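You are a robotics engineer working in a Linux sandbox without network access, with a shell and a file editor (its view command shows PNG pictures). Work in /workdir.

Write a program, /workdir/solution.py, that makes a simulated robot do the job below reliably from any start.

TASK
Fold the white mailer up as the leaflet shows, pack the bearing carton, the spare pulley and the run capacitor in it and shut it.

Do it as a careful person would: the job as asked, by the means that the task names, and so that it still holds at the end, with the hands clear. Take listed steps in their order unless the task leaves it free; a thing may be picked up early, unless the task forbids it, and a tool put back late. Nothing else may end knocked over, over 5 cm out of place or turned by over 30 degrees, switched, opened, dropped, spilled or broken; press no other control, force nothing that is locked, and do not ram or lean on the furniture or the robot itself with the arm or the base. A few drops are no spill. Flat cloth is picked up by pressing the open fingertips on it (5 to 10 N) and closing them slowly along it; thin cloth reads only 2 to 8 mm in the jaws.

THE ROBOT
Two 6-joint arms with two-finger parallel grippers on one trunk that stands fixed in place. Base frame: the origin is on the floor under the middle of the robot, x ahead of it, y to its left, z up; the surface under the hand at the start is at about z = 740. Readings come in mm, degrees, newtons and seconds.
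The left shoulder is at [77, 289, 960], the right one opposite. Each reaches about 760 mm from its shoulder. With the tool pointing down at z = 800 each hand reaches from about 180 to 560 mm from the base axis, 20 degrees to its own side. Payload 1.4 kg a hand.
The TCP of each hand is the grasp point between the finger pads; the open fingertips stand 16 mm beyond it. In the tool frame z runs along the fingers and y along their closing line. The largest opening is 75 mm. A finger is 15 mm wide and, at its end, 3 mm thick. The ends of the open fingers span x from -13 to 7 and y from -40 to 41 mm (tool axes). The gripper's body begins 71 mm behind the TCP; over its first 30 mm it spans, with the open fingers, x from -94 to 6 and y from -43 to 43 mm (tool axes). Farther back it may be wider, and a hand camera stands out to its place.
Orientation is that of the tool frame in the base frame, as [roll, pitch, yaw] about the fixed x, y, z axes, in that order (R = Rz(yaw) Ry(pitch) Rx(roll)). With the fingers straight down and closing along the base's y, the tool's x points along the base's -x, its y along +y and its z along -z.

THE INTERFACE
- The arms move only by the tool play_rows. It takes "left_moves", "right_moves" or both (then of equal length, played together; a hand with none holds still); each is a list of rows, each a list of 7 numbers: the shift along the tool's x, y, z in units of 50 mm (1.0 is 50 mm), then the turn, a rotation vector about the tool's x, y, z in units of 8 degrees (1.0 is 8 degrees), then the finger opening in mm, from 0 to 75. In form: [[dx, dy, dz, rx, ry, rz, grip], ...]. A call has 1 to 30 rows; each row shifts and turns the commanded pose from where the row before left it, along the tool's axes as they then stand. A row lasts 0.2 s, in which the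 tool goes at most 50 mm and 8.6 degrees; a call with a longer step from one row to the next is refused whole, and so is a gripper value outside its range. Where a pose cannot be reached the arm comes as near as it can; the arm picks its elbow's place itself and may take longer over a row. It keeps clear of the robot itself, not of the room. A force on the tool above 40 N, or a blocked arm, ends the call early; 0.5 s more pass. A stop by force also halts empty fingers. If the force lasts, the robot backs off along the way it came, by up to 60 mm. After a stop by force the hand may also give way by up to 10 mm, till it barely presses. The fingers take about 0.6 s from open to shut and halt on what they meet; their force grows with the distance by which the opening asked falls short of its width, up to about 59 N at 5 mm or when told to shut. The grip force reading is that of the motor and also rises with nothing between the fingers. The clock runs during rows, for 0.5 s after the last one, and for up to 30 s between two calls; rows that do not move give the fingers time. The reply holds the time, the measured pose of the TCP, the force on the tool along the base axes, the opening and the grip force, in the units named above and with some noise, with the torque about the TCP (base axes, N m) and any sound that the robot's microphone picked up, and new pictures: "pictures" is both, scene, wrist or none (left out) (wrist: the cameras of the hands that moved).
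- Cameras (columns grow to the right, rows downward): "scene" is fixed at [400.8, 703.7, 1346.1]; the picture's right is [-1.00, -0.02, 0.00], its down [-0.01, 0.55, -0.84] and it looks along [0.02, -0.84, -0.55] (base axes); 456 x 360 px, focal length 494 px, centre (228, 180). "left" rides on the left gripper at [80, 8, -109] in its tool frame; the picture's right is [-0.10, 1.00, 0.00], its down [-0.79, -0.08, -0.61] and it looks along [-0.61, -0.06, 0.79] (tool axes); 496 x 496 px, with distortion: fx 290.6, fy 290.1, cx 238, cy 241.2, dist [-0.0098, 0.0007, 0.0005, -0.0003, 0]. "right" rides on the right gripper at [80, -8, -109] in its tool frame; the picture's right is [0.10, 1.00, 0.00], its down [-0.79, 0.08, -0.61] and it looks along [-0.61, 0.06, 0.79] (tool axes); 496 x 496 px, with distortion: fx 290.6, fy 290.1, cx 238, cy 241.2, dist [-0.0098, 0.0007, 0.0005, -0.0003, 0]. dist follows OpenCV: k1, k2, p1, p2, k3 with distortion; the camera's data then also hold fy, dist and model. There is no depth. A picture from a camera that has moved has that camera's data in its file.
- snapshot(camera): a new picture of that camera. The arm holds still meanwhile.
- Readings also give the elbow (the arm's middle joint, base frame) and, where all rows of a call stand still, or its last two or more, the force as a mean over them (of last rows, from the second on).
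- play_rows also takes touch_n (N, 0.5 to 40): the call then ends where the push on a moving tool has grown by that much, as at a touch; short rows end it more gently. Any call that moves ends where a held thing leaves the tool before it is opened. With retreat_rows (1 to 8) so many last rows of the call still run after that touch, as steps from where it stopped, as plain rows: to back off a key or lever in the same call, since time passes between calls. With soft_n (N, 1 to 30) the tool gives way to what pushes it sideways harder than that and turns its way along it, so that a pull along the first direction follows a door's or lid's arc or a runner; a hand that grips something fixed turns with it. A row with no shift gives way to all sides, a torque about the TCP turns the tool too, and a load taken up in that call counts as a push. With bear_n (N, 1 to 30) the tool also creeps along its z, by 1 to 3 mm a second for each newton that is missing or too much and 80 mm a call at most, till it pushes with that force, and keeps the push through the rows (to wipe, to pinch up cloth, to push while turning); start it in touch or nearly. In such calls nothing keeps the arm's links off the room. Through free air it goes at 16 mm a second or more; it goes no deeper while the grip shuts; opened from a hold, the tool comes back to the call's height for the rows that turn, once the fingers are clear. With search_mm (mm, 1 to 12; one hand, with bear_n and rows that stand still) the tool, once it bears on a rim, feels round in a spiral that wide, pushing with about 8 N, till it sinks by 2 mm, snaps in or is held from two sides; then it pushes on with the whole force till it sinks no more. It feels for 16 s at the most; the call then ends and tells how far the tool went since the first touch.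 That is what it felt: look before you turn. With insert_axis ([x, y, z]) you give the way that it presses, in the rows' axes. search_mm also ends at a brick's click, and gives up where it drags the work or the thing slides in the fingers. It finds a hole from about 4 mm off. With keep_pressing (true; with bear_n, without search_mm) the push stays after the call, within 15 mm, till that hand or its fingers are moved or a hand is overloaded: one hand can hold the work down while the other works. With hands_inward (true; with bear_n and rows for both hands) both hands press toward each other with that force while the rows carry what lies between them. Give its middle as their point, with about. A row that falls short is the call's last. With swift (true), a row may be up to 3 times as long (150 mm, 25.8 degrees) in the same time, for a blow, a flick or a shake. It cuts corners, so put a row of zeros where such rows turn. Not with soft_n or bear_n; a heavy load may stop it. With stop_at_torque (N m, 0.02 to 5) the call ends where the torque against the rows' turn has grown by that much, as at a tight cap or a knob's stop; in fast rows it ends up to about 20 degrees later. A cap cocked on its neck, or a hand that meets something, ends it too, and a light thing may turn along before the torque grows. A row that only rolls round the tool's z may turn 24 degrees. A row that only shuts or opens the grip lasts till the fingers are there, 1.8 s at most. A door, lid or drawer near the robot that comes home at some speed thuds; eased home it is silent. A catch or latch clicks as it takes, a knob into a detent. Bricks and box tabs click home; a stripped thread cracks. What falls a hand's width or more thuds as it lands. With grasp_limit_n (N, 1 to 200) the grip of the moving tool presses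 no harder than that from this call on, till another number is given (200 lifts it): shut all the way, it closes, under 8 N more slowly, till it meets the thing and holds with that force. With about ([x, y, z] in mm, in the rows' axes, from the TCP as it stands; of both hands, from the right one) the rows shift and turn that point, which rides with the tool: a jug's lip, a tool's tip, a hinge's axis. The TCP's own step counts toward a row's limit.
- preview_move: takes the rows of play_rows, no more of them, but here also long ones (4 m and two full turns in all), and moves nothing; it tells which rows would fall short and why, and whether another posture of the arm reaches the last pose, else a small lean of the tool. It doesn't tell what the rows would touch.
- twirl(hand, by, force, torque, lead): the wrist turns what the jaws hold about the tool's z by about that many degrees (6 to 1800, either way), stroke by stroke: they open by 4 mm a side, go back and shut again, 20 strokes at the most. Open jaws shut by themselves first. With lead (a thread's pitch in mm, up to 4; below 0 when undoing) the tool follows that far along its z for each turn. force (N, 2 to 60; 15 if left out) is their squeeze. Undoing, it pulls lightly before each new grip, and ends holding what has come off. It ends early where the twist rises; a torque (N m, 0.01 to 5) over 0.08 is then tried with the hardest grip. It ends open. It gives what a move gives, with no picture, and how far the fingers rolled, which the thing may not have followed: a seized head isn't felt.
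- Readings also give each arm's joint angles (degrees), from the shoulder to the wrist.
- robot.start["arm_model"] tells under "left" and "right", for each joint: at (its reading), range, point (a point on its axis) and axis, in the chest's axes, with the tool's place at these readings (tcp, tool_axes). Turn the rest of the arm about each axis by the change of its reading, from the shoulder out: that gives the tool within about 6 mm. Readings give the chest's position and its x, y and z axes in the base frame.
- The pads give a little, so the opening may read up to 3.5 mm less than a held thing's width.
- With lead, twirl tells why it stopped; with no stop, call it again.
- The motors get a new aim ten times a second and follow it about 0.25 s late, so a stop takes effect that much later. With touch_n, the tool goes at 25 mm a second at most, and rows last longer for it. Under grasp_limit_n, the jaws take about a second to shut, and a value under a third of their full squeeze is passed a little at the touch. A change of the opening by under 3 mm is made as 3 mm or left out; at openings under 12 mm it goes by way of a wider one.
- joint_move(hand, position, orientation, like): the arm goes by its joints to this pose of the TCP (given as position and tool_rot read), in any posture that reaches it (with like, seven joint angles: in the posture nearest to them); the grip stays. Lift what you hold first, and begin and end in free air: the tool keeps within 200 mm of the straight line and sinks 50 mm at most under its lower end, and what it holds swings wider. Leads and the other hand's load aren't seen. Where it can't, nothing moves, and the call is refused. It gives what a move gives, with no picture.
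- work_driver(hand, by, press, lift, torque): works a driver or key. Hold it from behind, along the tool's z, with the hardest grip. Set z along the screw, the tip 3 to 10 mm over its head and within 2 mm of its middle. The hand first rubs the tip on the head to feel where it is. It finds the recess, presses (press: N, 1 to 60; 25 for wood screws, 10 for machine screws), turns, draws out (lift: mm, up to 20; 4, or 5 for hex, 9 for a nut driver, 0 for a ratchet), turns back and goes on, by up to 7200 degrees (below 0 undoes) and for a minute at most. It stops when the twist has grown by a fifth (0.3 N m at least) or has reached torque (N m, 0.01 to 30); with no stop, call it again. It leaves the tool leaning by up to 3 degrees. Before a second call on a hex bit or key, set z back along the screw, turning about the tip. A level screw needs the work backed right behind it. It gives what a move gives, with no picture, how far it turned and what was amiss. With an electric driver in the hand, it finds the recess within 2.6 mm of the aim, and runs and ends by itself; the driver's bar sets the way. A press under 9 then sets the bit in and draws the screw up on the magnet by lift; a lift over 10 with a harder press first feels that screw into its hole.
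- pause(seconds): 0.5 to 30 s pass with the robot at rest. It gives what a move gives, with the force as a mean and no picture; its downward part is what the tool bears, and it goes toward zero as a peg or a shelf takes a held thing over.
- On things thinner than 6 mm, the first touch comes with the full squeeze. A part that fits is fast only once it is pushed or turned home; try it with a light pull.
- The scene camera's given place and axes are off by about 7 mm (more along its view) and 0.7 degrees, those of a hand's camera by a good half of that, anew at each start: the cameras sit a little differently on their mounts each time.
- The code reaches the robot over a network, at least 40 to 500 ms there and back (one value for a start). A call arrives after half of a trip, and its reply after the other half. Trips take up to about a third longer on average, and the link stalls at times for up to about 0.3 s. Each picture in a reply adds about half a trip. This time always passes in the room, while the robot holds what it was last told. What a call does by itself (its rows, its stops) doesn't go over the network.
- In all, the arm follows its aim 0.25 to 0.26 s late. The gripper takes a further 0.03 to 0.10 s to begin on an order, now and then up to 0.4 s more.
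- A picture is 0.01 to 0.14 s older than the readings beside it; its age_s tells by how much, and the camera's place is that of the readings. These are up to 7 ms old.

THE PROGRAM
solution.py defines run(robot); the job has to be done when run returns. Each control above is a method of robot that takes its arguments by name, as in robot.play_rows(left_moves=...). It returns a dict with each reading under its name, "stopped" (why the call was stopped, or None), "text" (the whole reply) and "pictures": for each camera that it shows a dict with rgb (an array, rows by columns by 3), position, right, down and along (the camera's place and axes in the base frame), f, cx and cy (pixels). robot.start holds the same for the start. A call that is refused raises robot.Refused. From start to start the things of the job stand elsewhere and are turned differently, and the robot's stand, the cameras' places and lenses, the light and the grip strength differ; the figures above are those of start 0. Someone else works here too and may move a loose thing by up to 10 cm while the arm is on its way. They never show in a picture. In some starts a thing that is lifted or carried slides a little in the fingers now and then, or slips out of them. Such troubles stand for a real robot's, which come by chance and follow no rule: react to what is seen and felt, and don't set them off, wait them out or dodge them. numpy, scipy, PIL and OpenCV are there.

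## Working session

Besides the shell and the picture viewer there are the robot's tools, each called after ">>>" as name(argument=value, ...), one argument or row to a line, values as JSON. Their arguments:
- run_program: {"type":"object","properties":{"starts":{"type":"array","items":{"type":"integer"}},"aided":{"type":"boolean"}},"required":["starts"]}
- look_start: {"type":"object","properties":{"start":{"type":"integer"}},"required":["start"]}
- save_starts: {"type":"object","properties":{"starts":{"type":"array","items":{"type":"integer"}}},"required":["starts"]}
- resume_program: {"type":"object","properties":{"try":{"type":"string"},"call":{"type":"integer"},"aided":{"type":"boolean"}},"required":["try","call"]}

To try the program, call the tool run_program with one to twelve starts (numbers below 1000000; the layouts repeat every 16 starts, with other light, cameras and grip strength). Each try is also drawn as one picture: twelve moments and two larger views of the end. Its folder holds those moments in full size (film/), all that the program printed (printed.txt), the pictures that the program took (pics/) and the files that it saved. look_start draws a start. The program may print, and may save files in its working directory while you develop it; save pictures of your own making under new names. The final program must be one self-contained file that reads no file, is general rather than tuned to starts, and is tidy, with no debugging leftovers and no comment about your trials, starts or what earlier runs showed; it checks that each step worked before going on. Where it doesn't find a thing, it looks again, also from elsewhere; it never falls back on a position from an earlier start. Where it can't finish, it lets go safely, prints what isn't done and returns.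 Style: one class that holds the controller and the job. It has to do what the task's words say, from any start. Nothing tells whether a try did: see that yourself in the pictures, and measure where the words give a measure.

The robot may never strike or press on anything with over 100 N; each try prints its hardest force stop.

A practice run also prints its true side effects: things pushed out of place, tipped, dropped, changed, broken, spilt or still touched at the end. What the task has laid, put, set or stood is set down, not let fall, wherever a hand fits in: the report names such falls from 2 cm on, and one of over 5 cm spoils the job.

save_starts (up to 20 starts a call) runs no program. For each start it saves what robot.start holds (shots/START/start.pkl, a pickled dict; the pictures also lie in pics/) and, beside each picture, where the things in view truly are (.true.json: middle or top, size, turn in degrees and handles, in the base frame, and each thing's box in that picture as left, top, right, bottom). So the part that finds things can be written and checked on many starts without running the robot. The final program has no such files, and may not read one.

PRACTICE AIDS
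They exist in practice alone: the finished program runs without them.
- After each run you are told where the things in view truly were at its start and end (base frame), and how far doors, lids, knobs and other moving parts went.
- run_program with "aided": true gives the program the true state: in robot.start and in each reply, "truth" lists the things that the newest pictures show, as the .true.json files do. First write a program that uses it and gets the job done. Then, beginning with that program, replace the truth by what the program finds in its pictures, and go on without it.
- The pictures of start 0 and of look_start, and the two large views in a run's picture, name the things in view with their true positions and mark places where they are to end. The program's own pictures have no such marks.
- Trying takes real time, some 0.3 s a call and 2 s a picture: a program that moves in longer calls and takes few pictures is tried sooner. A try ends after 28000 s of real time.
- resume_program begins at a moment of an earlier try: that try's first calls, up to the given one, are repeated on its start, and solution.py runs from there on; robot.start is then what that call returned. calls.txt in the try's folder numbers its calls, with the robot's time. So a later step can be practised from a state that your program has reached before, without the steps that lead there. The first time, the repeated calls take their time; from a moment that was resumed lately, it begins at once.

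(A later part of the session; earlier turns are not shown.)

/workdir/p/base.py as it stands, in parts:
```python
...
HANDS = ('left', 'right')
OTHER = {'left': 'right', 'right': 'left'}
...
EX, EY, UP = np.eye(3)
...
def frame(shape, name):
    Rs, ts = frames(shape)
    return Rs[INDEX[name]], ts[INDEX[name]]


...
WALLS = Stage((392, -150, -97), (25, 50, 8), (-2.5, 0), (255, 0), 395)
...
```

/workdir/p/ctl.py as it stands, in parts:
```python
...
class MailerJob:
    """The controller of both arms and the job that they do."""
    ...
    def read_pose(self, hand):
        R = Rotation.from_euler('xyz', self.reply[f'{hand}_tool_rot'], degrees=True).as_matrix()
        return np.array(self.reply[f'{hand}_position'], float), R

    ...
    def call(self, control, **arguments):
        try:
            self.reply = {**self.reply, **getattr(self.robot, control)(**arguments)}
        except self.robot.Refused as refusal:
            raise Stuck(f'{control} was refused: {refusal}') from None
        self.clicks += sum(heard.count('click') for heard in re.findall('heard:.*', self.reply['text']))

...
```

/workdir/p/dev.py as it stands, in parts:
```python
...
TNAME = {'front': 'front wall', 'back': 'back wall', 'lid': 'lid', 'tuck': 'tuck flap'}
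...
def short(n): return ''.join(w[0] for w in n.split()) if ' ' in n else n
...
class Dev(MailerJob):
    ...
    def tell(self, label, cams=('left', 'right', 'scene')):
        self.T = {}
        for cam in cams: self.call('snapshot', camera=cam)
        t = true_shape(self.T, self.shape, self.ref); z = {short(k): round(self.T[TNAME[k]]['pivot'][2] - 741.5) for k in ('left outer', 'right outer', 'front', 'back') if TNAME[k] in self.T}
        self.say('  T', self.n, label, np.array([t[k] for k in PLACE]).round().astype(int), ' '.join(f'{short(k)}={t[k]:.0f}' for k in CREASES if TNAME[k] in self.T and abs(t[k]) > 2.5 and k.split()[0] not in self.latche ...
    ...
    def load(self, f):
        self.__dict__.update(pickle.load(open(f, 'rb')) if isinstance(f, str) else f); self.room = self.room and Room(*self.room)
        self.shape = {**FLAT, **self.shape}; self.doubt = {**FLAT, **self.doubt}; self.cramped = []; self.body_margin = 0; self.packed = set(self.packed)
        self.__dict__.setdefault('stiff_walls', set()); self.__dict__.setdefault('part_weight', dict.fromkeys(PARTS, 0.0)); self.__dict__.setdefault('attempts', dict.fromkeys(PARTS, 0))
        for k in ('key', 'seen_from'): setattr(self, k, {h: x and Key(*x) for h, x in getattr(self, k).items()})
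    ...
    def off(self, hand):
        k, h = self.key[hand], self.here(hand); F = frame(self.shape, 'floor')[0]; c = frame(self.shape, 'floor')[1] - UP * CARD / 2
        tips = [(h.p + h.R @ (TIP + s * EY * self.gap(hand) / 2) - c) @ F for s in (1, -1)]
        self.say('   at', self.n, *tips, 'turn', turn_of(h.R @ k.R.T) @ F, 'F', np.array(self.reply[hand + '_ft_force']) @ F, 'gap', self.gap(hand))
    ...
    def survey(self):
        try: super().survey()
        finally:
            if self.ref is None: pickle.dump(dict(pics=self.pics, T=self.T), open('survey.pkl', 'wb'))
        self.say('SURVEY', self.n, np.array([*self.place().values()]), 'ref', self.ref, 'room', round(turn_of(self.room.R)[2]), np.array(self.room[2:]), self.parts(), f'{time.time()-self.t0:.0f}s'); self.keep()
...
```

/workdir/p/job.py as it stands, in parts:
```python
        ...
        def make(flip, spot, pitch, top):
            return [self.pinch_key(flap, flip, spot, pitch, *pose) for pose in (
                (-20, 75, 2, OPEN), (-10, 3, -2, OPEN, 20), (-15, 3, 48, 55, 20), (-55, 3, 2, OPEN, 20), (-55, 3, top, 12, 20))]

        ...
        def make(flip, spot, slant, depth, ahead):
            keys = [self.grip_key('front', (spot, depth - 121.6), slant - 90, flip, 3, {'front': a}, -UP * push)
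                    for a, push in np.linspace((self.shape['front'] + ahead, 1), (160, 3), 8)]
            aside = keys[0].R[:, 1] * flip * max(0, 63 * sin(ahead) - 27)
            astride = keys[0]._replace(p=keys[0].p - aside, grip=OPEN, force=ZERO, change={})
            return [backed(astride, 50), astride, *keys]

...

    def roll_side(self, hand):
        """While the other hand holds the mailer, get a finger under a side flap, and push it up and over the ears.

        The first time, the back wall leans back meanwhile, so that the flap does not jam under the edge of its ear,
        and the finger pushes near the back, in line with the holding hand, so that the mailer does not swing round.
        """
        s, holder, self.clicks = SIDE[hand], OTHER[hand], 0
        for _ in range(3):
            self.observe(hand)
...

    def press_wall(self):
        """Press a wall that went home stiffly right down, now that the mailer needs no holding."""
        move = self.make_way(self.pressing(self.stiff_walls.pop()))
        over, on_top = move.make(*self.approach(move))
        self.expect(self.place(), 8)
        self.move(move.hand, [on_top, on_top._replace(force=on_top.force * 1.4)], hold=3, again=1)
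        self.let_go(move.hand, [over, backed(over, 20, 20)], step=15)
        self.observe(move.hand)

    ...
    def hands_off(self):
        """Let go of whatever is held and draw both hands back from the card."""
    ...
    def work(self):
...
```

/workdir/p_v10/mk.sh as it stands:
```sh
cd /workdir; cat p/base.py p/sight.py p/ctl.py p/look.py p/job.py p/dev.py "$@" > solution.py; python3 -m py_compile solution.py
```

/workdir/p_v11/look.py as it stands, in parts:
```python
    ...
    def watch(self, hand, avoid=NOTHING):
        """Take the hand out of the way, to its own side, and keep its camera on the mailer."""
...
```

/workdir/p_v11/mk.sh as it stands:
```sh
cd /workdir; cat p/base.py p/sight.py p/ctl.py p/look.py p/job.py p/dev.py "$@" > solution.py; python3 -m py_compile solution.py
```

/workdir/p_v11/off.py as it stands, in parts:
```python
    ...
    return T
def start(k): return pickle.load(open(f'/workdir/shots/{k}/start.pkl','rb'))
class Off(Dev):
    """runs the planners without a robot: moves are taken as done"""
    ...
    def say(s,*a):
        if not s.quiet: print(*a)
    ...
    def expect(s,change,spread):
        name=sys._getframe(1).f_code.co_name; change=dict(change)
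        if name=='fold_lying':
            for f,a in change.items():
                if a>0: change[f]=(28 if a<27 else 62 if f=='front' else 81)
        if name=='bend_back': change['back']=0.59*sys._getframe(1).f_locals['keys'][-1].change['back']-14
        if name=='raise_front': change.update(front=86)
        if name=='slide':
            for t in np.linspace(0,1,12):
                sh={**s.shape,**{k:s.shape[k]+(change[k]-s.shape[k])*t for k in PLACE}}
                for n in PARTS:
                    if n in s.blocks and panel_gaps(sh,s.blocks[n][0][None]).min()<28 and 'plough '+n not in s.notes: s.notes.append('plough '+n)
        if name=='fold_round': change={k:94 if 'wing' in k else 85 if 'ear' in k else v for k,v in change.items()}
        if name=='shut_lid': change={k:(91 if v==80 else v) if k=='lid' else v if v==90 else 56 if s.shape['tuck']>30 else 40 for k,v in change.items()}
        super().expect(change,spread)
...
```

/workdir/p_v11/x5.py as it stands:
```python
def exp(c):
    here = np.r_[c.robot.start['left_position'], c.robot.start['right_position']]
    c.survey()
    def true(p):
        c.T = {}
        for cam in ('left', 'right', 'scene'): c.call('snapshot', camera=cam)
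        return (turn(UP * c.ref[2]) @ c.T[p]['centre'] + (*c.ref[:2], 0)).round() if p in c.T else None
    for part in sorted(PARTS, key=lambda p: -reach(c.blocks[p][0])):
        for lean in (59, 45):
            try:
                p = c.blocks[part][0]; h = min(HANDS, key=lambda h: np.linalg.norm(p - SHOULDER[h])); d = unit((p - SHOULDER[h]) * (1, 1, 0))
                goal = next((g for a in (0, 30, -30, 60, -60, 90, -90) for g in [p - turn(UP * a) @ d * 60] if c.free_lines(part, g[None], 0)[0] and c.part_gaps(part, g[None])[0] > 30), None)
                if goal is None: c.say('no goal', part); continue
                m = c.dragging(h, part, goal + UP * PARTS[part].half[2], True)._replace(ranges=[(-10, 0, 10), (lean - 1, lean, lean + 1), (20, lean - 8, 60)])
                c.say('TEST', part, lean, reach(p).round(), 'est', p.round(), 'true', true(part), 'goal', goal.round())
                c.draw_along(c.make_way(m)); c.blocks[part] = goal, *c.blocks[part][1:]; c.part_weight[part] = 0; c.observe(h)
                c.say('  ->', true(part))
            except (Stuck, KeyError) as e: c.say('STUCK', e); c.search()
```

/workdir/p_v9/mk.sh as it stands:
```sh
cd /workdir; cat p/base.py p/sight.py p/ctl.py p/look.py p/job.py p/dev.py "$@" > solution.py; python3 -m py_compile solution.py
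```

View /workdir/w/v.png

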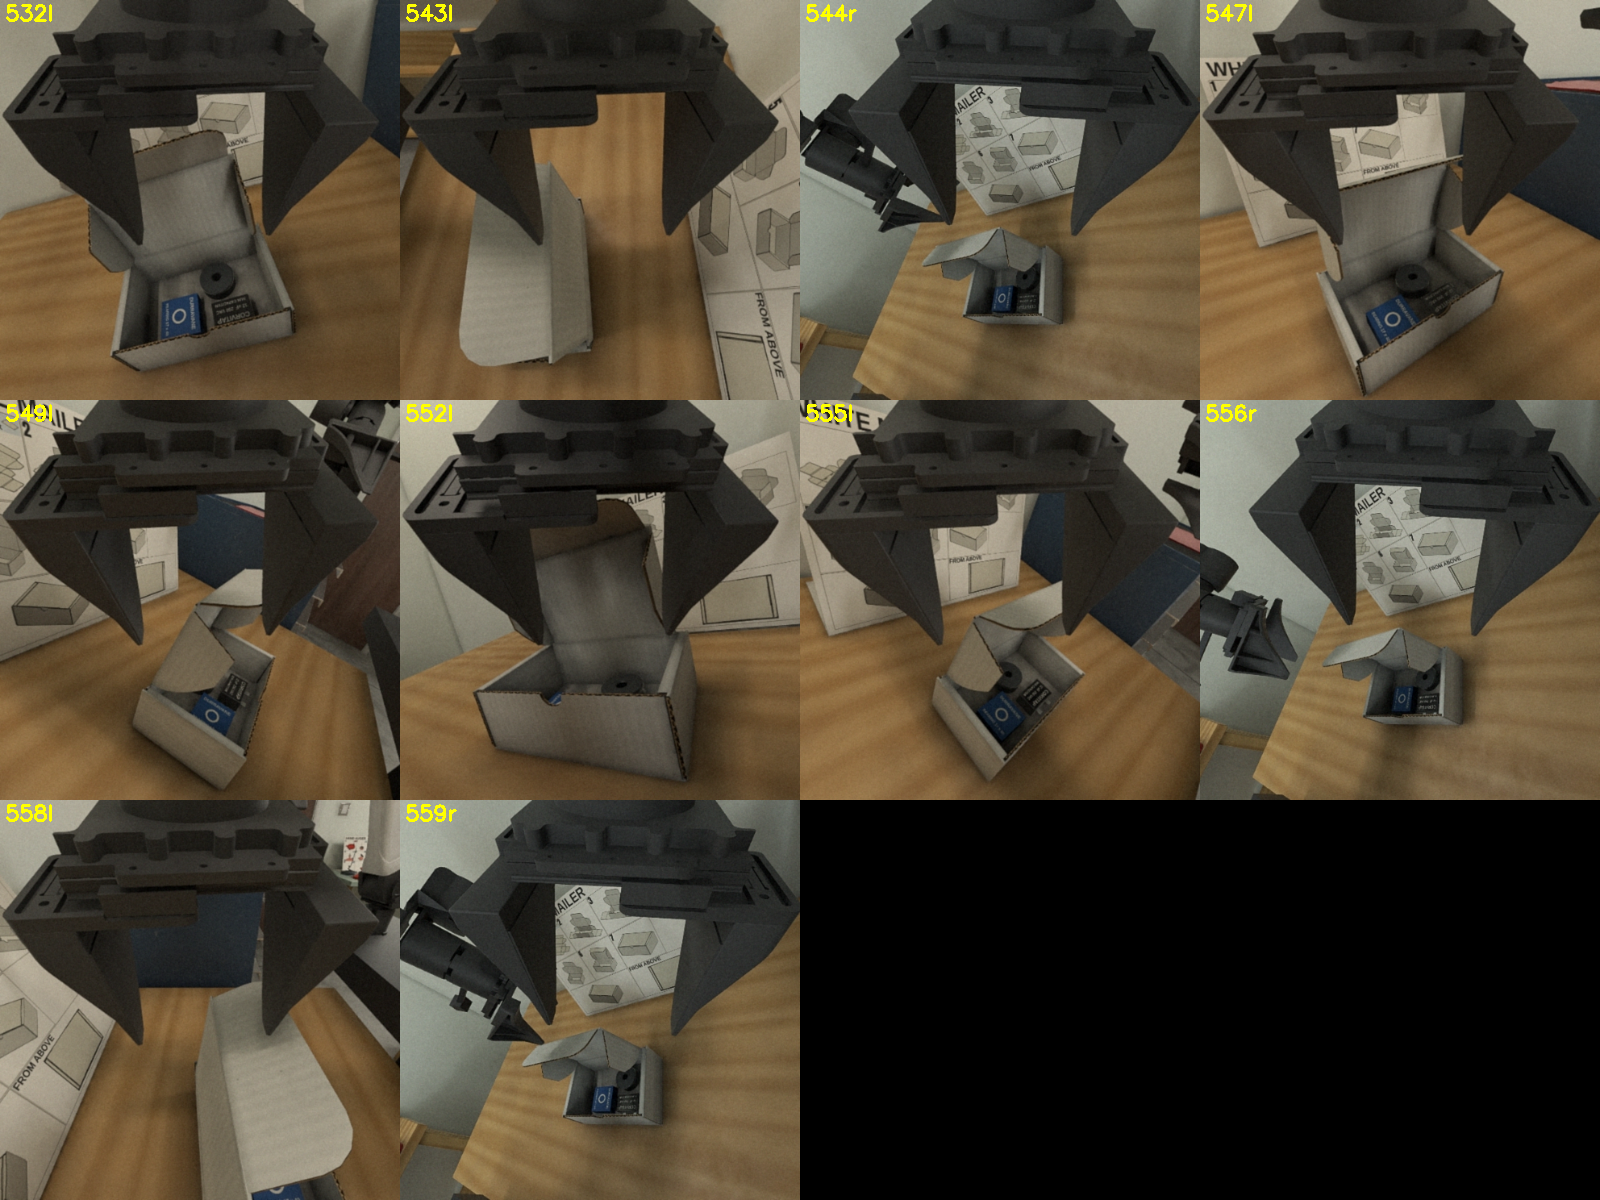

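```bash
cd /workdir && cat > p/xf.py <<'EOF'
def exp(c):
    here = np.r_[c.robot.start['left_position'], c.robot.start['right_position']]
    k = min(range(16), key=lambda k: np.abs(here - np.r_[[pickle.load(open(f'/workdir/shots/{k}/start.pkl', 'rb'))[h + '_position'] for h in HANDS]].ravel()).sum())
    c.say('LAYOUT', k); F = dict(lid=k in (0, 5, 12, 15, 3, 13, 6), steer=k in (4, 6, 10, 15), n=0)
    easiest, move, repeat = Dev.easiest, Dev.move, Dev.repeat
    def easiest2(s, build):
        r = easiest(s, build)
        if F['steer'] and 'sliding' in r[2].make.__qualname__ and not s.latched and (k in (4, 10) or s.shape['back'] < 10): return r[0], -1, r[2]
        return r
    def move2(s, hand, keys, **o):
        f = sys._getframe(1)
        if f.f_code.co_name == 'shut_lid' and f.f_locals.get('shut') and len(f.f_locals.get('keys', ())) == 14 and 'key' in f.f_locals:
            i = next(j for j, x in enumerate(f.f_locals['keys']) if x is f.f_locals['key'])
            if F['lid'] and i == 6:
                s.say('  FORCED MISS', s.n); move(s, hand, [f.f_locals['keys'][j] for j in ((3, 0) if k % 2 else (4, 3, 2))])
            if F['lid'] and i >= 6 and k in (3, 12, 6): keys = [keys[0]._replace(p=keys[0].p - frame(s.shape, 'floor')[0][:, 1] * 25 + UP * 8)]
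            r = move(s, hand, keys, **o)
            if i in (5, 6, 7, 9, 12): s.tell(f'shut{i}', (OTHER[hand],))
            if i == 13: F['lid'] = False
            return r
        if f.f_code.co_name == 'roll_side': return MailerJob.move(s, hand, keys, **o)
        r = move(s, hand, keys, **o)
        if f.f_code.co_name == 'press_wall': s.off(hand)
        return r
    def walls(s):
        s.T = {}
        for cam in ('left', 'right', 'scene'): s.call('snapshot', camera=cam)
        s.say('  WALLS', s.n, {short(n): s.T[TNAME[n]]['now'] for n in ('left top', 'left inner', 'right top', 'right inner') if TNAME[n] in s.T})
    def repeat2(s, what, *a):
        if what.startswith('press'): s.say('  STIFF', s.stiff_walls, s.latched); s.stiff_walls |= set(s.latched[:1 + k % 2]); walls(s)
        repeat(s, what, *a)
        if what.startswith('press'): walls(s)
    Dev.easiest, Dev.move, Dev.repeat = easiest2, move2, repeat2
    try: c.survey(); c.work(); c.say('DONE')
    except Stuck as e: c.say('STUCK', e)
    c.hands_off()
    for h in HANDS: c.watch(h)
EOF
cat > w/t49.py <<'EOF'
exec(open('/workdir/p/off.py').read()); exec(open('/workdir/p/xf.py').read())
k=int(sys.argv[1]); Off.tell=lambda *a:None; Off.off=lambda *a:None; Off.call=lambda *a,**k:None; Off.survey=lambda s:None
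c=Off(k,False,False); c.ref=np.zeros(3); exp(c)
EOF
timeout 250 python3 w/t49.py 6 2>&1 | grep -v "^     \[" | grep -E "LAYOUT|steering|FORCED|STIFF|WALLS|pressing|DONE|STUCK|Error|TROUBLE|line " | cut -c1-150 & timeout 250 python3 w/t49.py 4 2>&1 | grep -E "LAYOUT|steering|FORCED|STIFF|WALLS|pressing|DONE|STUCK|Error|TROUBLE|line " | cut -c1-150; wait; sh p/mk.sh p/xf.py
```

```text
LAYOUT 6
  plan r steering [ 0.  21.9] 90 [ 0. 22.]
  STIFF set() ['left', 'right']
  WALLS 205 {}
  plan l pressing [ 0.  19.3] 1 [ 0. 20.]
  WALLS 213 {}
  FORCED MISS 320
DONE
LAYOUT 4
  plan l steering [ 0.  19.4] 0 [ 0. 22.]
  plan r steering [ 0.  16.6] 90 [ 0. 22.]
  plan l steering [ 0.  28.7] 90 [ 0. 22.]
TROUBLE make the first side wall the right hand has no room
  plan l steering [ 0.  23.9] 90 [ 0. 22.]
  STIFF set() ['right', 'left']
  WALLS 242 {}
  plan r pressing [ 0.  19.3] -1 [ 0. 20.]
  WALLS 250 {}
DONE
```

>>> run_program(
  starts=[208,213,220,223,211,221,214,212,218,217,209,216],
  aided=true,
)

```text
start 208: the program ran to its end; ended at 1924 s after 801 calls; force stops 1, the hardest at 40 N; side effects: none; picture: runs/076_start208/film.png
truly, at the start (base frame, mm): white mailer middle [374.0, -138.0, 741.0], turned -129.0 degrees; bearing carton middle [509.0, 118.0, 749.0], turned 107.0 degrees; white mailer inside top [377.0, -140.0, 743.0], turned -129.0 degrees; spare pulley middle [564.0, -58.0, 749.0], turned -30.0 degrees; run capacitor middle [620.0, 89.0, 750.0], turned -49.0 degrees; white mailer front wall middle [304.0, -81.0, 741.0], turned to 0.0 degrees (shut 90.0, open 0.0); white mailer right front ear middle [232.0, -172.0, 741.0], turned to -0.0 degrees (shut 90.0, open 0.0); white mailer right outer wall middle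 [296.0, -235.0, 741.0], turned to -0.0 degrees (shut 90.0, open 0.0); white mailer right wall top middle [274.0, -262.0, 741.0], turned to 0.0 degrees (shut 90.0, open 0.0); white mailer right inner wall middle [252.0, -289.0, 741.0], turned to 0.0 degrees (shut 90.0, open 0.0); white mailer back wall middle [445.0, -195.0, 741.0], turned to -0.0 degrees (shut 90.0, open 0.0); white mailer right back ear middle [371.0, -284.0, 741.0], turned to 0.0 degrees (shut 90.0, open 0.0); white mailer left front ear middle [378.0, 9.0, 741.0], turned to -0.0 degrees (shut 90.0, open 0.0); white mailer left outer wall middle [453.0, -40.0, 741.0], turned to -0.0 degrees (shut 90.0, open 0.0); white mailer left wall top middle [475.0, -13.0, 741.0], turned to 0.0 degrees (shut 90.0, open 0.0); white mailer left back ear middle [517.0, -103.0, 741.0], turned to 0.0 degrees (shut 90.0, open 0.0)
truly, at the end (base frame, mm): white mailer middle [659.0, -147.0, 741.0], turned -93.0 degrees; bearing carton middle [629.0, -108.0, 752.0], turned 177.0 degrees; white mailer inside top [663.0, -147.0, 743.0], turned -93.0 degrees; spare pulley middle [668.0, -167.0, 752.0], turned 14.0 degrees; run capacitor middle [619.0, -185.0, 753.0], turned -93.0 degrees; leaflet middle [586.0, -469.0, 883.0], turned -136.0 degrees; white mailer tuck flap middle [622.0, -145.0, 905.0], turned to 35.1 degrees (shut 90.0, open 0.0); white mailer right lid wing middle [660.0, -227.0, 837.0], turned to 94.0 degrees (shut 90.0, open 0.0); white mailer left lid wing middle [669.0, -65.0, 837.0], turned to 90.5 degrees (shut 90.0, open 0.0); white mailer right wall top middle [654.0, -237.0, 804.0], turned to 93.6 degrees (shut 90.0, open 0.0); white mailer left wall top middle [664.0, -57.0, 804.0], turned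 to 92.1 degrees (shut 90.0, open 0.0); white mailer right outer wall middle [654.0, -240.0, 773.0], turned to 89.6 degrees (shut 90.0, open 0.0); white mailer right inner wall middle [654.0, -233.0, 773.0], turned to 85.7 degrees (shut 90.0, open 0.0); white mailer left outer wall middle [664.0, -53.0, 773.0], turned to 89.6 degrees (shut 90.0, open 0.0); white mailer left inner wall middle [664.0, -61.0, 773.0], turned to 87.2 degrees (shut 90.0, open 0.0); white mailer lid middle [683.0, -148.0, 850.0], turned to 36.4 degrees (shut 90.0, open 0.0)
truly, parts that move: white mailer front wall turns from 90 (shut) to 0 (open) degrees: 0 at the start, 0 to 148.4 on the way, 89.8 at the end; white mailer right front ear turns from 90 (shut) to 0 (open) degrees: -0 at the start, -25.1 to 160.9 on the way, 89.5 at the end; white mailer right outer wall turns from 90 (shut) to 0 (open) degrees: -0 at the start, -0 to 90.4 on the way, 89.6 at the end; white mailer right wall top turns from 90 (shut) to 0 (open) degrees: 0 at the start, 0 to 99.9 on the way, 93.6 at the end; white mailer right inner wall turns from 90 (shut) to 0 (open) degrees: 0 at the start, 0 to 108.8 on the way, 85.7 at the end; white mailer back wall turns from 90 (shut) to 0 (open) degrees: -0 at the start, -0.8 to 92.1 on the way, 90.5 at the end; white mailer right back ear turns from 90 (shut) to 0 (open) degrees: 0 at the start, 0 to 159.4 on the way, 89.5 at the end; white mailer left front ear turns from 90 (shut) to 0 (open) degrees: -0 at the start, -25.1 to 147.6 on the way, 89.5 at the end

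start 213: the program ran to its end; ended at 1727 s after 636 calls; force stops 3, the hardest at 40 N; side effects: none; picture: runs/076_start213/film.png
truly, at the start (base frame, mm): white mailer middle [303.0, -107.0, 741.0], turned -128.0 degrees; bearing carton middle [563.0, -85.0, 749.0], turned -12.0 degrees; white mailer inside top [306.0, -110.0, 743.0], turned -128.0 degrees; spare pulley middle [594.0, -166.0, 749.0], turned 42.0 degrees; run capacitor middle [573.0, 46.0, 750.0], turned 93.0 degrees; white mailer right back ear middle [302.0, -254.0, 741.0], turned to 0.0 degrees (shut 90.0, open 0.0); white mailer back wall middle [374.0, -163.0, 741.0], turned to -0.0 degrees (shut 90.0, open 0.0); white mailer right lid wing middle [380.0, -301.0, 741.0], turned to 0.0 degrees (shut 90.0, open 0.0); white mailer right outer wall middle [226.0, -206.0, 741.0], turned to -0.0 degrees (shut 90.0, open 0.0); white mailer lid middle [444.0, -217.0, 741.0], turned to -0.0 degrees (shut 90.0, open 0.0); white mailer right wall top middle [205.0, -233.0, 741.0], turned to 0.0 degrees (shut 90.0, open 0.0); white mailer right inner wall middle [183.0, -261.0, 741.0], turned to 0.0 degrees (shut 90.0, open 0.0); white mailer left front ear middle [303.0, 39.0, 741.0], turned to -0.0 degrees (shut 90.0, open 0.0); white mailer left back ear middle [444.0, -70.0, 741.0], turned to 0.0 degrees (shut 90.0, open 0.0); white mailer right front ear middle [161.0, -144.0, 741.0], turned to -0.0 degrees (shut 90.0, open 0.0); white mailer tuck flap middle [512.0, -269.0, 741.0], turned to -0.0 degrees (shut 90.0, open 0.0)
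truly, at the end (base frame, mm): white mailer right wall top middle [379.0, -243.0, 804.0], turned to 92.6 degrees (shut 90.0, open 0.0); white mailer right outer wall middle [379.0, -246.0, 773.0], turned to 89.6 degrees (shut 90.0, open 0.0); white mailer right lid wing middle [381.0, -233.0, 779.0], turned to 94.4 degrees (shut 90.0, open 0.0); white mailer right inner wall middle [380.0, -239.0, 773.0], turned to 86.8 degrees (shut 90.0, open 0.0); white mailer left wall top middle [396.0, -63.0, 804.0], turned to 92.2 degrees (shut 90.0, open 0.0); white mailer left outer wall middle [397.0, -60.0, 773.0], turned to 89.6 degrees (shut 90.0, open 0.0); white mailer lid middle [388.0, -153.0, 802.0], turned to 91.1 degrees (shut 90.0, open 0.0); white mailer left lid wing middle [396.0, -72.0, 779.0], turned to 92.8 degrees (shut 90.0, open 0.0); white mailer left inner wall middle [396.0, -67.0, 773.0], turned to 87.2 degrees (shut 90.0, open 0.0); white mailer front wall middle [329.0, -147.0, 773.0], turned to 89.2 degrees (shut 90.0, open 0.0); white mailer tuck flap middle [332.0, -148.0, 772.0], turned to 88.5 degrees (shut 90.0, open 0.0); leaflet middle [514.0, -519.0, 883.0], turned -141.0 degrees; white mailer back wall middle [446.0, -158.0, 773.0], turned to 91.2 degrees (shut 90.0, open 0.0)
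truly, parts that move: white mailer right back ear turns from 90 (shut) to 0 (open) degrees: 0 at the start, 0 to 158.7 on the way, 89.5 at the end; white mailer back wall turns from 90 (shut) to 0 (open) degrees: -0 at the start, -0.2 to 91.2 on the way, 91.2 at the end; white mailer right lid wing turns from 90 (shut) to 0 (open) degrees: 0 at the start, 0 to 172 on the way, 94.4 at the end; white mailer right outer wall turns from 90 (shut) to 0 (open) degrees: -0 at the start, -0 to 90.5 on the way, 89.6 at the end; white mailer lid turns from 90 (shut) to 0 (open) degrees: -0 at the start, -6.3 to 91.1 on the way, 91.1 at the end; white mailer right wall top turns from 90 (shut) to 0 (open) degrees: 0 at the start, -0.1 to 99.6 on the way, 92.6 at the end; white mailer right inner wall turns from 90 (shut) to 0 (open) degrees: 0 at the start, 0 to 109.2 on the way, 86.8 at the end; white mailer left front ear turns from 90 (shut) to 0 (open) degrees: -0 at the start, -25 to 148.4 on the way, 89.5 at the end

start 220: the program ran to its end; ended at 3970 s after 1761 calls; force stops 1, the hardest at 40 N; side effects: none; picture: runs/076_start220/film.png
truly, at the start (base frame, mm): white mailer middle [271.0, 70.0, 741.0], turned -61.0 degrees; bearing carton middle [360.0, 411.0, 749.0], turned 175.0 degrees; white mailer inside top [275.0, 72.0, 743.0], turned -61.0 degrees; spare pulley middle [433.0, 299.0, 749.0], turned -64.0 degrees; run capacitor middle [277.0, 454.0, 750.0], turned -36.0 degrees; white mailer front wall middle [192.0, 27.0, 741.0], turned to 0.0 degrees (shut 90.0, open 0.0); white mailer right outer wall middle [332.0, -39.0, 741.0], turned to -0.0 degrees (shut 90.0, open 0.0); white mailer right front ear middle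 [249.0, -74.0, 741.0], turned to -0.0 degrees (shut 90.0, open 0.0); white mailer back wall middle [351.0, 114.0, 741.0], turned to -0.0 degrees (shut 90.0, open 0.0); white mailer right wall top middle [348.0, -70.0, 741.0], turned to 0.0 degrees (shut 90.0, open 0.0); white mailer right back ear middle [405.0, 12.0, 741.0], turned to 0.0 degrees (shut 90.0, open 0.0); white mailer left outer wall middle [211.0, 180.0, 741.0], turned to -0.0 degrees (shut 90.0, open 0.0); white mailer left front ear middle [137.0, 129.0, 741.0], turned to -0.0 degrees (shut 90.0, open 0.0); white mailer right inner wall middle [365.0, -100.0, 741.0], turned to 0.0 degrees (shut 90.0, open 0.0); white mailer left lid wing middle [378.0, 250.0, 741.0], turned to 0.0 degrees (shut 90.0, open 0.0); white mailer left back ear middle [293.0, 215.0, 741.0], turned to 0.0 degrees (shut 90.0, open 0.0)
truly, at the end (base frame, mm): white mailer middle [374.0, 191.0, 741.0], turned -75.0 degrees; bearing carton middle [415.0, 502.0, 749.0], turned -177.0 degrees; white mailer inside top [378.0, 192.0, 743.0], turned -75.0 degrees; spare pulley middle [493.0, 375.0, 749.0], turned -55.0 degrees; run capacitor middle [236.0, 453.0, 750.0], turned -31.0 degrees; white mailer left front ear middle [315.0, 268.0, 774.0], turned to 88.8 degrees (shut 90.0, open 0.0); white mailer left back ear middle [410.0, 296.0, 781.0], turned to 86.1 degrees (shut 90.0, open 0.0); white mailer left wall top middle [331.0, 345.0, 742.0], turned to 0.0 degrees (shut 90.0, open 0.0); white mailer left inner wall middle [322.0, 378.0, 742.0], turned to 0.0 degrees (shut 90.0, open 0.0); white mailer left outer wall middle [341.0, 311.0, 742.0], turned to 0.1 degrees (shut 90.0, open 0.0); white mailer front wall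 middle [314.0, 174.0, 773.0], turned to 84.7 degrees (shut 90.0, open 0.0); white mailer right front ear middle [364.0, 90.0, 774.0], turned to 79.7 degrees (shut 90.0, open 0.0); white mailer left lid wing middle [487.0, 331.0, 826.0], turned to 0.3 degrees (shut 90.0, open 0.0); white mailer right inner wall middle [426.0, 4.0, 742.0], turned to -0.0 degrees (shut 90.0, open 0.0); white mailer right wall top middle [417.0, 37.0, 742.0], turned to 0.0 degrees (shut 90.0, open 0.0); white mailer right back ear middle [459.0, 118.0, 781.0], turned to 83.0 degrees (shut 90.0, open 0.0)
truly, parts that move: white mailer front wall turns from 90 (shut) to 0 (open) degrees: 0 at the start, 0 to 148.3 on the way, 84.7 at the end; white mailer right outer wall turns from 90 (shut) to 0 (open) degrees: -0 at the start, -0.1 to 1.6 on the way, 0 at the end; white mailer right front ear turns from 90 (shut) to 0 (open) degrees: -0 at the start, -24.7 to 148.9 on the way, 79.7 at the end; white mailer back wall turns from 90 (shut) to 0 (open) degrees: -0 at the start, -0.8 to 92.3 on the way, 44.2 at the end; white mailer right wall top turns from 90 (shut) to 0 (open) degrees: 0 at the start, -0.1 to 0.2 on the way, 0 at the end; white mailer right back ear turns from 90 (shut) to 0 (open) degrees: 0 at the start, 0 to 155 on the way, 83 at the end; white mailer left outer wall turns from 90 (shut) to 0 (open) degrees: -0 at the start, -0 to 1.7 on the way, 0.1 at the end; white mailer left front ear turns from 90 (shut) to 0 (open) degrees: -0 at the start, -24.7 to 164.4 on the way, 88.8 at the end

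start 223: the program ran to its end; ended at 1734 s after 688 calls; force stops 1, the hardest at 40 N; side effects: none; picture: runs/076_start223/film.png
truly, at the start (base frame, mm): white mailer middle [285.0, 84.0, 741.0], turned -73.0 degrees; bearing carton middle [498.0, 456.0, 749.0], turned 144.0 degrees; white mailer inside top [289.0, 85.0, 743.0], turned -73.0 degrees; spare pulley middle [502.0, 301.0, 749.0], turned 152.0 degrees; run capacitor middle [323.0, 439.0, 750.0], turned 28.0 degrees; white mailer front wall middle [199.0, 58.0, 741.0], turned to 0.0 degrees (shut 90.0, open 0.0); white mailer right outer wall middle [321.0, -36.0, 741.0], turned to -0.0 degrees (shut 90.0, open 0.0); white mailer right front ear middle [234.0, -53.0, 741.0], turned to -0.0 degrees (shut 90.0, open 0.0); white mailer back wall middle [372.0, 110.0, 741.0], turned to -0.0 degrees (shut 90.0, open 0.0); white mailer right wall top middle [332.0, -69.0, 741.0], turned to 0.0 degrees (shut 90.0, open 0.0); white mailer right back ear middle [404.0, -1.0, 741.0], turned to 0.0 degrees (shut 90.0, open 0.0); white mailer right inner wall middle [341.0, -102.0, 741.0], turned to 0.0 degrees (shut 90.0, open 0.0); white mailer left outer wall middle [249.0, 203.0, 741.0], turned to -0.0 degrees (shut 90.0, open 0.0); white mailer left front ear middle [166.0, 169.0, 741.0], turned to -0.0 degrees (shut 90.0, open 0.0); white mailer left inner wall middle [229.0, 270.0, 741.0], turned to 0.0 degrees (shut 90.0, open 0.0); white mailer left back ear middle [337.0, 221.0, 741.0], turned to 0.0 degrees (shut 90.0, open 0.0)
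truly, at the end (base frame, mm): white mailer left wall top middle [372.0, 224.0, 804.0], turned to 92.6 degrees (shut 90.0, open 0.0); white mailer left front ear middle [339.0, 217.0, 772.0], turned to 89.5 degrees (shut 90.0, open 0.0); white mailer left outer wall middle [371.0, 227.0, 773.0], turned to 89.6 degrees (shut 90.0, open 0.0); white mailer left lid wing middle [374.0, 215.0, 779.0], turned to 91.5 degrees (shut 90.0, open 0.0); white mailer left inner wall middle [372.0, 220.0, 773.0], turned to 86.8 degrees (shut 90.0, open 0.0); white mailer right wall top middle [404.0, 46.0, 804.0], turned to 92.4 degrees (shut 90.0, open 0.0); white mailer lid middle [388.0, 135.0, 802.0], turned to 91.0 degrees (shut 90.0, open 0.0); white mailer right outer wall middle [405.0, 43.0, 773.0], turned to 89.6 degrees (shut 90.0, open 0.0); white mailer right lid wing middle [403.0, 56.0, 779.0], turned to 93.0 degrees (shut 90.0, open 0.0); white mailer right inner wall middle [404.0, 50.0, 773.0], turned to 86.9 degrees (shut 90.0, open 0.0); white mailer front wall middle [330.0, 124.0, 773.0], turned to 89.2 degrees (shut 90.0, open 0.0); white mailer tuck flap middle [333.0, 125.0, 772.0], turned to 88.6 degrees (shut 90.0, open 0.0); white mailer back wall middle [446.0, 145.0, 773.0], turned to 91.2 degrees (shut 90.0, open 0.0); leaflet middle [702.0, 104.0, 883.0], turned -89.0 degrees
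truly, parts that move: white mailer front wall turns from 90 (shut) to 0 (open) degrees: 0 at the start, 0 to 147.9 on the way, 89.2 at the end; white mailer right outer wall turns from 90 (shut) to 0 (open) degrees: -0 at the start, -1.1 to 90.7 on the way, 89.6 at the end; white mailer right front ear turns from 90 (shut) to 0 (open) degrees: -0 at the start, -24.1 to 162.1 on the way, 89.5 at the end; white mailer back wall turns from 90 (shut) to 0 (open) degrees: -0 at the start, -0.6 to 92.3 on the way, 91.2 at the end; white mailer right wall top turns from 90 (shut) to 0 (open) degrees: 0 at the start, -0.1 to 98.4 on the way, 92.4 at the end; white mailer right back ear turns from 90 (shut) to 0 (open) degrees: 0 at the start, 0 to 157.9 on the way, 89.5 at the end; white mailer right inner wall turns from 90 (shut) to 0 (open) degrees: 0 at the start, -0.1 to 109.7 on the way, 86.9 at the end; white mailer left outer wall turns from 90 (shut) to 0 (open) degrees: -0 at the start, -0 to 90.4 on the way, 89.6 at the end

start 211: the program ran to its end; ended at 2351 s after 929 calls; force stops 3, the hardest at 40 N; side effects: sk capacitor on the floor; picture: runs/076_start211/film.png
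truly, at the start (base frame, mm): white mailer middle [400.0, -198.0, 741.0], turned -119.0 degrees; bearing carton middle [587.0, 159.0, 749.0], turned -116.0 degrees; white mailer inside top [403.0, -200.0, 743.0], turned -119.0 degrees; spare pulley middle [696.0, -112.0, 749.0], turned -81.0 degrees; run capacitor middle [488.0, 90.0, 750.0], turned 167.0 degrees; white mailer right front ear middle [265.0, -256.0, 741.0], turned to -0.0 degrees (shut 90.0, open 0.0); white mailer right outer wall middle [339.0, -307.0, 741.0], turned to -0.0 degrees (shut 90.0, open 0.0); white mailer front wall middle [321.0, -154.0, 741.0], turned to 0.0 degrees (shut 90.0, open 0.0); white mailer right wall top middle [322.0, -338.0, 741.0], turned to 0.0 degrees (shut 90.0, open 0.0); white mailer right inner wall middle [305.0, -368.0, 741.0], turned to 0.0 degrees (shut 90.0, open 0.0); white mailer right back ear middle [421.0, -343.0, 741.0], turned to 0.0 degrees (shut 90.0, open 0.0); white mailer back wall middle [479.0, -242.0, 741.0], turned to -0.0 degrees (shut 90.0, open 0.0); white mailer left front ear middle [378.0, -53.0, 741.0], turned to -0.0 degrees (shut 90.0, open 0.0); white mailer left outer wall middle [460.0, -89.0, 741.0], turned to -0.0 degrees (shut 90.0, open 0.0); white mailer right lid wing middle [506.0, -378.0, 741.0], turned to 0.0 degrees (shut 90.0, open 0.0); white mailer left back ear middle [534.0, -140.0, 741.0], turned to 0.0 degrees (shut 90.0, open 0.0)
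truly, at the end (base frame, mm): white mailer middle [381.0, -156.0, 741.0], turned -96.0 degrees; white mailer right wall top middle [372.0, -245.0, 804.0], turned to 93.2 degrees (shut 90.0, open 0.0); white mailer left wall top middle [390.0, -66.0, 804.0], turned to 92.7 degrees (shut 90.0, open 0.0); white mailer right lid wing middle [373.0, -236.0, 779.0], turned to 93.9 degrees (shut 90.0, open 0.0); white mailer right outer wall middle [372.0, -249.0, 773.0], turned to 89.6 degrees (shut 90.0, open 0.0); white mailer right inner wall middle [372.0, -242.0, 773.0], turned to 86.2 degrees (shut 90.0, open 0.0); white mailer left outer wall middle [390.0, -63.0, 773.0], turned to 89.6 degrees (shut 90.0, open 0.0); white mailer left lid wing middle [390.0, -75.0, 779.0], turned to 91.0 degrees (shut 90.0, open 0.0); white mailer lid middle [381.0, -156.0, 802.0], turned to 90.9 degrees (shut 90.0, open 0.0); white mailer left inner wall middle [390.0, -70.0, 773.0], turned to 86.7 degrees (shut 90.0, open 0.0); white mailer front wall middle [322.0, -150.0, 773.0], turned to 89.2 degrees (shut 90.0, open 0.0); white mailer tuck flap middle [325.0, -150.0, 772.0], turned to 88.7 degrees (shut 90.0, open 0.0); white mailer back wall middle [439.0, -162.0, 773.0], turned to 91.2 degrees (shut 90.0, open 0.0); leaflet middle [667.0, -462.0, 883.0], turned -133.0 degrees
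truly, parts that move: white mailer right front ear turns from 90 (shut) to 0 (open) degrees: -0 at the start, -27.6 to 157.9 on the way, 89.5 at the end; white mailer right outer wall turns from 90 (shut) to 0 (open) degrees: -0 at the start, -0 to 90.4 on the way, 89.6 at the end; white mailer front wall turns from 90 (shut) to 0 (open) degrees: 0 at the start, 0 to 149 on the way, 89.2 at the end; white mailer right wall top turns from 90 (shut) to 0 (open) degrees: 0 at the start, -0.1 to 99.3 on the way, 93.2 at the end; white mailer right inner wall turns from 90 (shut) to 0 (open) degrees: 0 at the start, -0.1 to 106.4 on the way, 86.2 at the end; white mailer right back ear turns from 90 (shut) to 0 (open) degrees: 0 at the start, 0 to 159 on the way, 89.5 at the end; white mailer back wall turns from 90 (shut) to 0 (open) degrees: -0 at the start, -0.2 to 92.3 on the way, 91.2 at the end; white mailer left front ear turns from 90 (shut) to 0 (open) degrees: -0 at the start, -27.6 to 147.4 on the way, 89.5 at the end

start 221: the program ran to its end; ended at 1349 s after 564 calls; force stops 0; side effects: none; picture: runs/076_start221/film.png
truly, at the start (base frame, mm): white mailer middle [397.0, -221.0, 741.0], turned -166.0 degrees; bearing carton middle [508.0, 82.0, 749.0], turned 50.0 degrees; white mailer inside top [398.0, -225.0, 743.0], turned -166.0 degrees; spare pulley middle [631.0, 51.0, 749.0], turned 122.0 degrees; run capacitor middle [579.0, 144.0, 750.0], turned -42.0 degrees; white mailer right front ear middle [263.0, -161.0, 741.0], turned to -0.0 degrees (shut 90.0, open 0.0); white mailer right outer wall middle [275.0, -250.0, 741.0], turned to -0.0 degrees (shut 90.0, open 0.0); white mailer right wall top middle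 [241.0, -258.0, 741.0], turned to 0.0 degrees (shut 90.0, open 0.0); white mailer front wall middle [376.0, -133.0, 741.0], turned to 0.0 degrees (shut 90.0, open 0.0); white mailer right inner wall middle [208.0, -266.0, 741.0], turned to 0.0 degrees (shut 90.0, open 0.0); white mailer right back ear middle [305.0, -335.0, 741.0], turned to 0.0 degrees (shut 90.0, open 0.0); white mailer back wall middle [418.0, -309.0, 741.0], turned to -0.0 degrees (shut 90.0, open 0.0); white mailer left front ear middle [489.0, -107.0, 741.0], turned to -0.0 degrees (shut 90.0, open 0.0); white mailer left outer wall middle [518.0, -191.0, 741.0], turned to -0.0 degrees (shut 90.0, open 0.0); white mailer right lid wing middle [337.0, -421.0, 741.0], turned to 0.0 degrees (shut 90.0, open 0.0); white mailer left wall top middle [552.0, -183.0, 741.0], turned to 0.0 degrees (shut 90.0, open 0.0)
truly, at the end (base frame, mm): white mailer right wall top middle [366.0, -241.0, 804.0], turned to 92.6 degrees (shut 90.0, open 0.0); white mailer right lid wing middle [368.0, -232.0, 779.0], turned to 93.2 degrees (shut 90.0, open 0.0); white mailer right outer wall middle [366.0, -245.0, 773.0], turned to 89.6 degrees (shut 90.0, open 0.0); white mailer right inner wall middle [367.0, -238.0, 773.0], turned to 86.8 degrees (shut 90.0, open 0.0); white mailer left wall top middle [383.0, -62.0, 804.0], turned to 92.4 degrees (shut 90.0, open 0.0); white mailer lid middle [375.0, -152.0, 802.0], turned to 91.0 degrees (shut 90.0, open 0.0); white mailer front wall middle [316.0, -146.0, 773.0], turned to 89.2 degrees (shut 90.0, open 0.0); white mailer tuck flap middle [319.0, -146.0, 772.0], turned to 88.6 degrees (shut 90.0, open 0.0); white mailer left outer wall middle [384.0, -58.0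, 773.0], turned to 89.6 degrees (shut 90.0, open 0.0); white mailer left lid wing middle [383.0, -70.0, 779.0], turned to 89.1 degrees (shut 90.0, open 0.0); white mailer left inner wall middle [383.0, -66.0, 773.0], turned to 87.0 degrees (shut 90.0, open 0.0); white mailer back wall middle [433.0, -157.0, 773.0], turned to 91.2 degrees (shut 90.0, open 0.0); leaflet middle [663.0, -464.0, 883.0], turned -134.0 degrees
truly, parts that move: white mailer right front ear turns from 90 (shut) to 0 (open) degrees: -0 at the start, -25.6 to 159.2 on the way, 89.5 at the end; white mailer right outer wall turns from 90 (shut) to 0 (open) degrees: -0 at the start, -0 to 90.4 on the way, 89.6 at the end; white mailer right wall top turns from 90 (shut) to 0 (open) degrees: 0 at the start, -0.1 to 98.6 on the way, 92.6 at the end; white mailer front wall turns from 90 (shut) to 0 (open) degrees: 0 at the start, 0 to 148.6 on the way, 89.2 at the end; white mailer right inner wall turns from 90 (shut) to 0 (open) degrees: 0 at the start, 0 to 108.1 on the way, 86.8 at the end; white mailer right back ear turns from 90 (shut) to 0 (open) degrees: 0 at the start, 0 to 159.9 on the way, 89.5 at the end; white mailer back wall turns from 90 (shut) to 0 (open) degrees: -0 at the start, -0.2 to 91.2 on the way, 91.2 at the end; white mailer left front ear turns from 90 (shut) to 0 (open) degrees: -0 at the start, -25.6 to 147.8 on the way, 89.5 at the end

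start 214: the program ran to its end; ended at 1784 s after 665 calls; force stops 3, the hardest at 40 N; side effects: none; picture: runs/076_start214/film.png
truly, at the start (base frame, mm): white mailer middle [330.0, -189.0, 741.0], turned -158.0 degrees; bearing carton middle [659.0, -232.0, 749.0], turned -117.0 degrees; white mailer inside top [332.0, -193.0, 743.0], turned -158.0 degrees; spare pulley middle [633.0, -75.0, 749.0], turned -42.0 degrees; run capacitor middle [514.0, 59.0, 750.0], turned 7.0 degrees; white mailer back wall middle [364.0, -273.0, 741.0], turned to -0.0 degrees (shut 90.0, open 0.0); white mailer right outer wall middle [214.0, -237.0, 741.0], turned to -0.0 degrees (shut 90.0, open 0.0); white mailer right back ear middle [256.0, -316.0, 741.0], turned to 0.0 degrees (shut 90.0, open 0.0); white mailer front wall middle [296.0, -106.0, 741.0], turned to 0.0 degrees (shut 90.0, open 0.0); white mailer right wall top middle [182.0, -250.0, 741.0], turned to 0.0 degrees (shut 90.0, open 0.0); white mailer left back ear middle [471.0, -228.0, 741.0], turned to 0.0 degrees (shut 90.0, open 0.0); white mailer left outer wall middle [446.0, -142.0, 741.0], turned to -0.0 degrees (shut 90.0, open 0.0); white mailer lid middle [398.0, -355.0, 741.0], turned to -0.0 degrees (shut 90.0, open 0.0); white mailer right front ear middle [189.0, -151.0, 741.0], turned to -0.0 degrees (shut 90.0, open 0.0); white mailer right lid wing middle [301.0, -396.0, 741.0], turned to 0.0 degrees (shut 90.0, open 0.0); white mailer right inner wall middle [150.0, -263.0, 741.0], turned to 0.0 degrees (shut 90.0, open 0.0)
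truly, at the end (base frame, mm): white mailer middle [375.0, -141.0, 741.0], turned -98.0 degrees; white mailer right wall top middle [363.0, -230.0, 804.0], turned to 92.6 degrees (shut 90.0, open 0.0); white mailer left wall top middle [387.0, -52.0, 804.0], turned to 92.3 degrees (shut 90.0, open 0.0); white mailer right outer wall middle [362.0, -234.0, 773.0], turned to 89.6 degrees (shut 90.0, open 0.0); white mailer right lid wing middle [364.0, -221.0, 779.0], turned to 94.0 degrees (shut 90.0, open 0.0); white mailer right inner wall middle [363.0, -227.0, 773.0], turned to 86.8 degrees (shut 90.0, open 0.0); white mailer left outer wall middle [387.0, -48.0, 773.0], turned to 89.6 degrees (shut 90.0, open 0.0); white mailer left lid wing middle [386.0, -60.0, 779.0], turned to 89.8 degrees (shut 90.0, open 0.0); white mailer left inner wall middle [386.0, -55.0, 773.0], turned to 87.1 degrees (shut 90.0, open 0.0); white mailer lid middle [375.0, -141.0, 803.0], turned to 90.7 degrees (shut 90.0, open 0.0); white mailer front wall middle [316.0, -133.0, 773.0], turned to 89.2 degrees (shut 90.0, open 0.0); white mailer tuck flap middle [319.0, -134.0, 773.0], turned to 88.9 degrees (shut 90.0, open 0.0); white mailer back wall middle [432.0, -149.0, 773.0], turned to 91.2 degrees (shut 90.0, open 0.0); leaflet middle [601.0, -516.0, 883.0], turned -138.0 degrees
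truly, parts that move: white mailer back wall turns from 90 (shut) to 0 (open) degrees: -0 at the start, -0.2 to 91.2 on the way, 91.2 at the end; white mailer right outer wall turns from 90 (shut) to 0 (open) degrees: -0 at the start, -0 to 90.4 on the way, 89.6 at the end; white mailer right back ear turns from 90 (shut) to 0 (open) degrees: 0 at the start, 0 to 153.9 on the way, 89.5 at the end; white mailer front wall turns from 90 (shut) to 0 (open) degrees: 0 at the start, 0 to 148.7 on the way, 89.2 at the end; white mailer right wall top turns from 90 (shut) to 0 (open) degrees: 0 at the start, 0 to 99.5 on the way, 92.6 at the end; white mailer left back ear turns from 90 (shut) to 0 (open) degrees: 0 at the start, 0 to 156.7 on the way, 89.5 at the end; white mailer left outer wall turns from 90 (shut) to 0 (open) degrees: -0 at the start, -0 to 91.3 on the way, 89.6 at the end; white mailer lid turns from 90 (shut) to 0 (open) degrees: -0 at the start, -1.2 to 91.1 on the way, 90.7 at the end

start 212: the program ran to its end; ended at 2356 s after 998 calls; force stops 0; side effects: none; picture: runs/076_start212/film.png
truly, at the start (base frame, mm): white mailer middle [317.0, 68.0, 741.0], turned -61.0 degrees; bearing carton middle [414.0, 365.0, 749.0], turned -73.0 degrees; white mailer inside top [320.0, 70.0, 743.0], turned -61.0 degrees; spare pulley middle [397.0, 460.0, 749.0], turned -124.0 degrees; run capacitor middle [531.0, 350.0, 750.0], turned 167.0 degrees; white mailer front wall middle [238.0, 23.0, 741.0], turned to 0.0 degrees (shut 90.0, open 0.0); white mailer right front ear middle [296.0, -77.0, 741.0], turned to -0.0 degrees (shut 90.0, open 0.0); white mailer right outer wall middle [378.0, -41.0, 741.0], turned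 to -0.0 degrees (shut 90.0, open 0.0); white mailer left front ear middle [182.0, 125.0, 741.0], turned to -0.0 degrees (shut 90.0, open 0.0); white mailer right wall top middle [395.0, -72.0, 741.0], turned to 0.0 degrees (shut 90.0, open 0.0); white mailer back wall middle [396.0, 112.0, 741.0], turned to -0.0 degrees (shut 90.0, open 0.0); white mailer left outer wall middle [255.0, 176.0, 741.0], turned to -0.0 degrees (shut 90.0, open 0.0); white mailer right back ear middle [452.0, 10.0, 741.0], turned to 0.0 degrees (shut 90.0, open 0.0); white mailer right inner wall middle [412.0, -101.0, 741.0], turned to 0.0 degrees (shut 90.0, open 0.0); white mailer left wall top middle [238.0, 207.0, 741.0], turned to 0.0 degrees (shut 90.0, open 0.0); white mailer left back ear middle [337.0, 213.0, 741.0], turned to 0.0 degrees (shut 90.0, open 0.0)
truly, at the end (base frame, mm): white mailer left wall top middle [367.0, 231.0, 804.0], turned to 93.0 degrees (shut 90.0, open 0.0); white mailer right wall top middle [401.0, 54.0, 804.0], turned to 92.4 degrees (shut 90.0, open 0.0); white mailer left outer wall middle [366.0, 234.0, 773.0], turned to 89.6 degrees (shut 90.0, open 0.0); white mailer left lid wing middle [369.0, 222.0, 779.0], turned to 92.5 degrees (shut 90.0, open 0.0); white mailer left inner wall middle [367.0, 227.0, 773.0], turned to 86.3 degrees (shut 90.0, open 0.0); white mailer right outer wall middle [402.0, 50.0, 773.0], turned to 89.6 degrees (shut 90.0, open 0.0); white mailer right lid wing middle [400.0, 63.0, 779.0], turned to 92.6 degrees (shut 90.0, open 0.0); white mailer right inner wall middle [401.0, 57.0, 773.0], turned to 86.9 degrees (shut 90.0, open 0.0); white mailer lid middle [384.0, 142.0, 803.0], turned to 90.7 degrees (shut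 90.0, open 0.0); white mailer front wall middle [326.0, 131.0, 773.0], turned to 89.2 degrees (shut 90.0, open 0.0); white mailer tuck flap middle [329.0, 131.0, 773.0], turned to 89.0 degrees (shut 90.0, open 0.0); white mailer back wall middle [441.0, 153.0, 773.0], turned to 91.2 degrees (shut 90.0, open 0.0); leaflet middle [696.0, 56.0, 883.0], turned -92.0 degrees
truly, parts that move: white mailer front wall turns from 90 (shut) to 0 (open) degrees: 0 at the start, 0 to 147.7 on the way, 89.2 at the end; white mailer right front ear turns from 90 (shut) to 0 (open) degrees: -0 at the start, -23 to 152.2 on the way, 89.5 at the end; white mailer right outer wall turns from 90 (shut) to 0 (open) degrees: -0 at the start, -0.5 to 91.9 on the way, 89.6 at the end; white mailer left front ear turns from 90 (shut) to 0 (open) degrees: -0 at the start, -23 to 153.7 on the way, 89.5 at the end; white mailer right wall top turns from 90 (shut) to 0 (open) degrees: 0 at the start, -0.1 to 93.3 on the way, 92.4 at the end; white mailer back wall turns from 90 (shut) to 0 (open) degrees: -0 at the start, -0.2 to 91.2 on the way, 91.2 at the end; white mailer left outer wall turns from 90 (shut) to 0 (open) degrees: -0 at the start, -0 to 90.4 on the way, 89.6 at the end; white mailer right back ear turns from 90 (shut) to 0 (open) degrees: 0 at the start, 0 to 156.7 on the way, 89.5 at the end

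start 218: the program ran to its end; ended at 1598 s after 557 calls; force stops 1, the hardest at 40 N; side effects: none; picture: runs/076_start218/film.png
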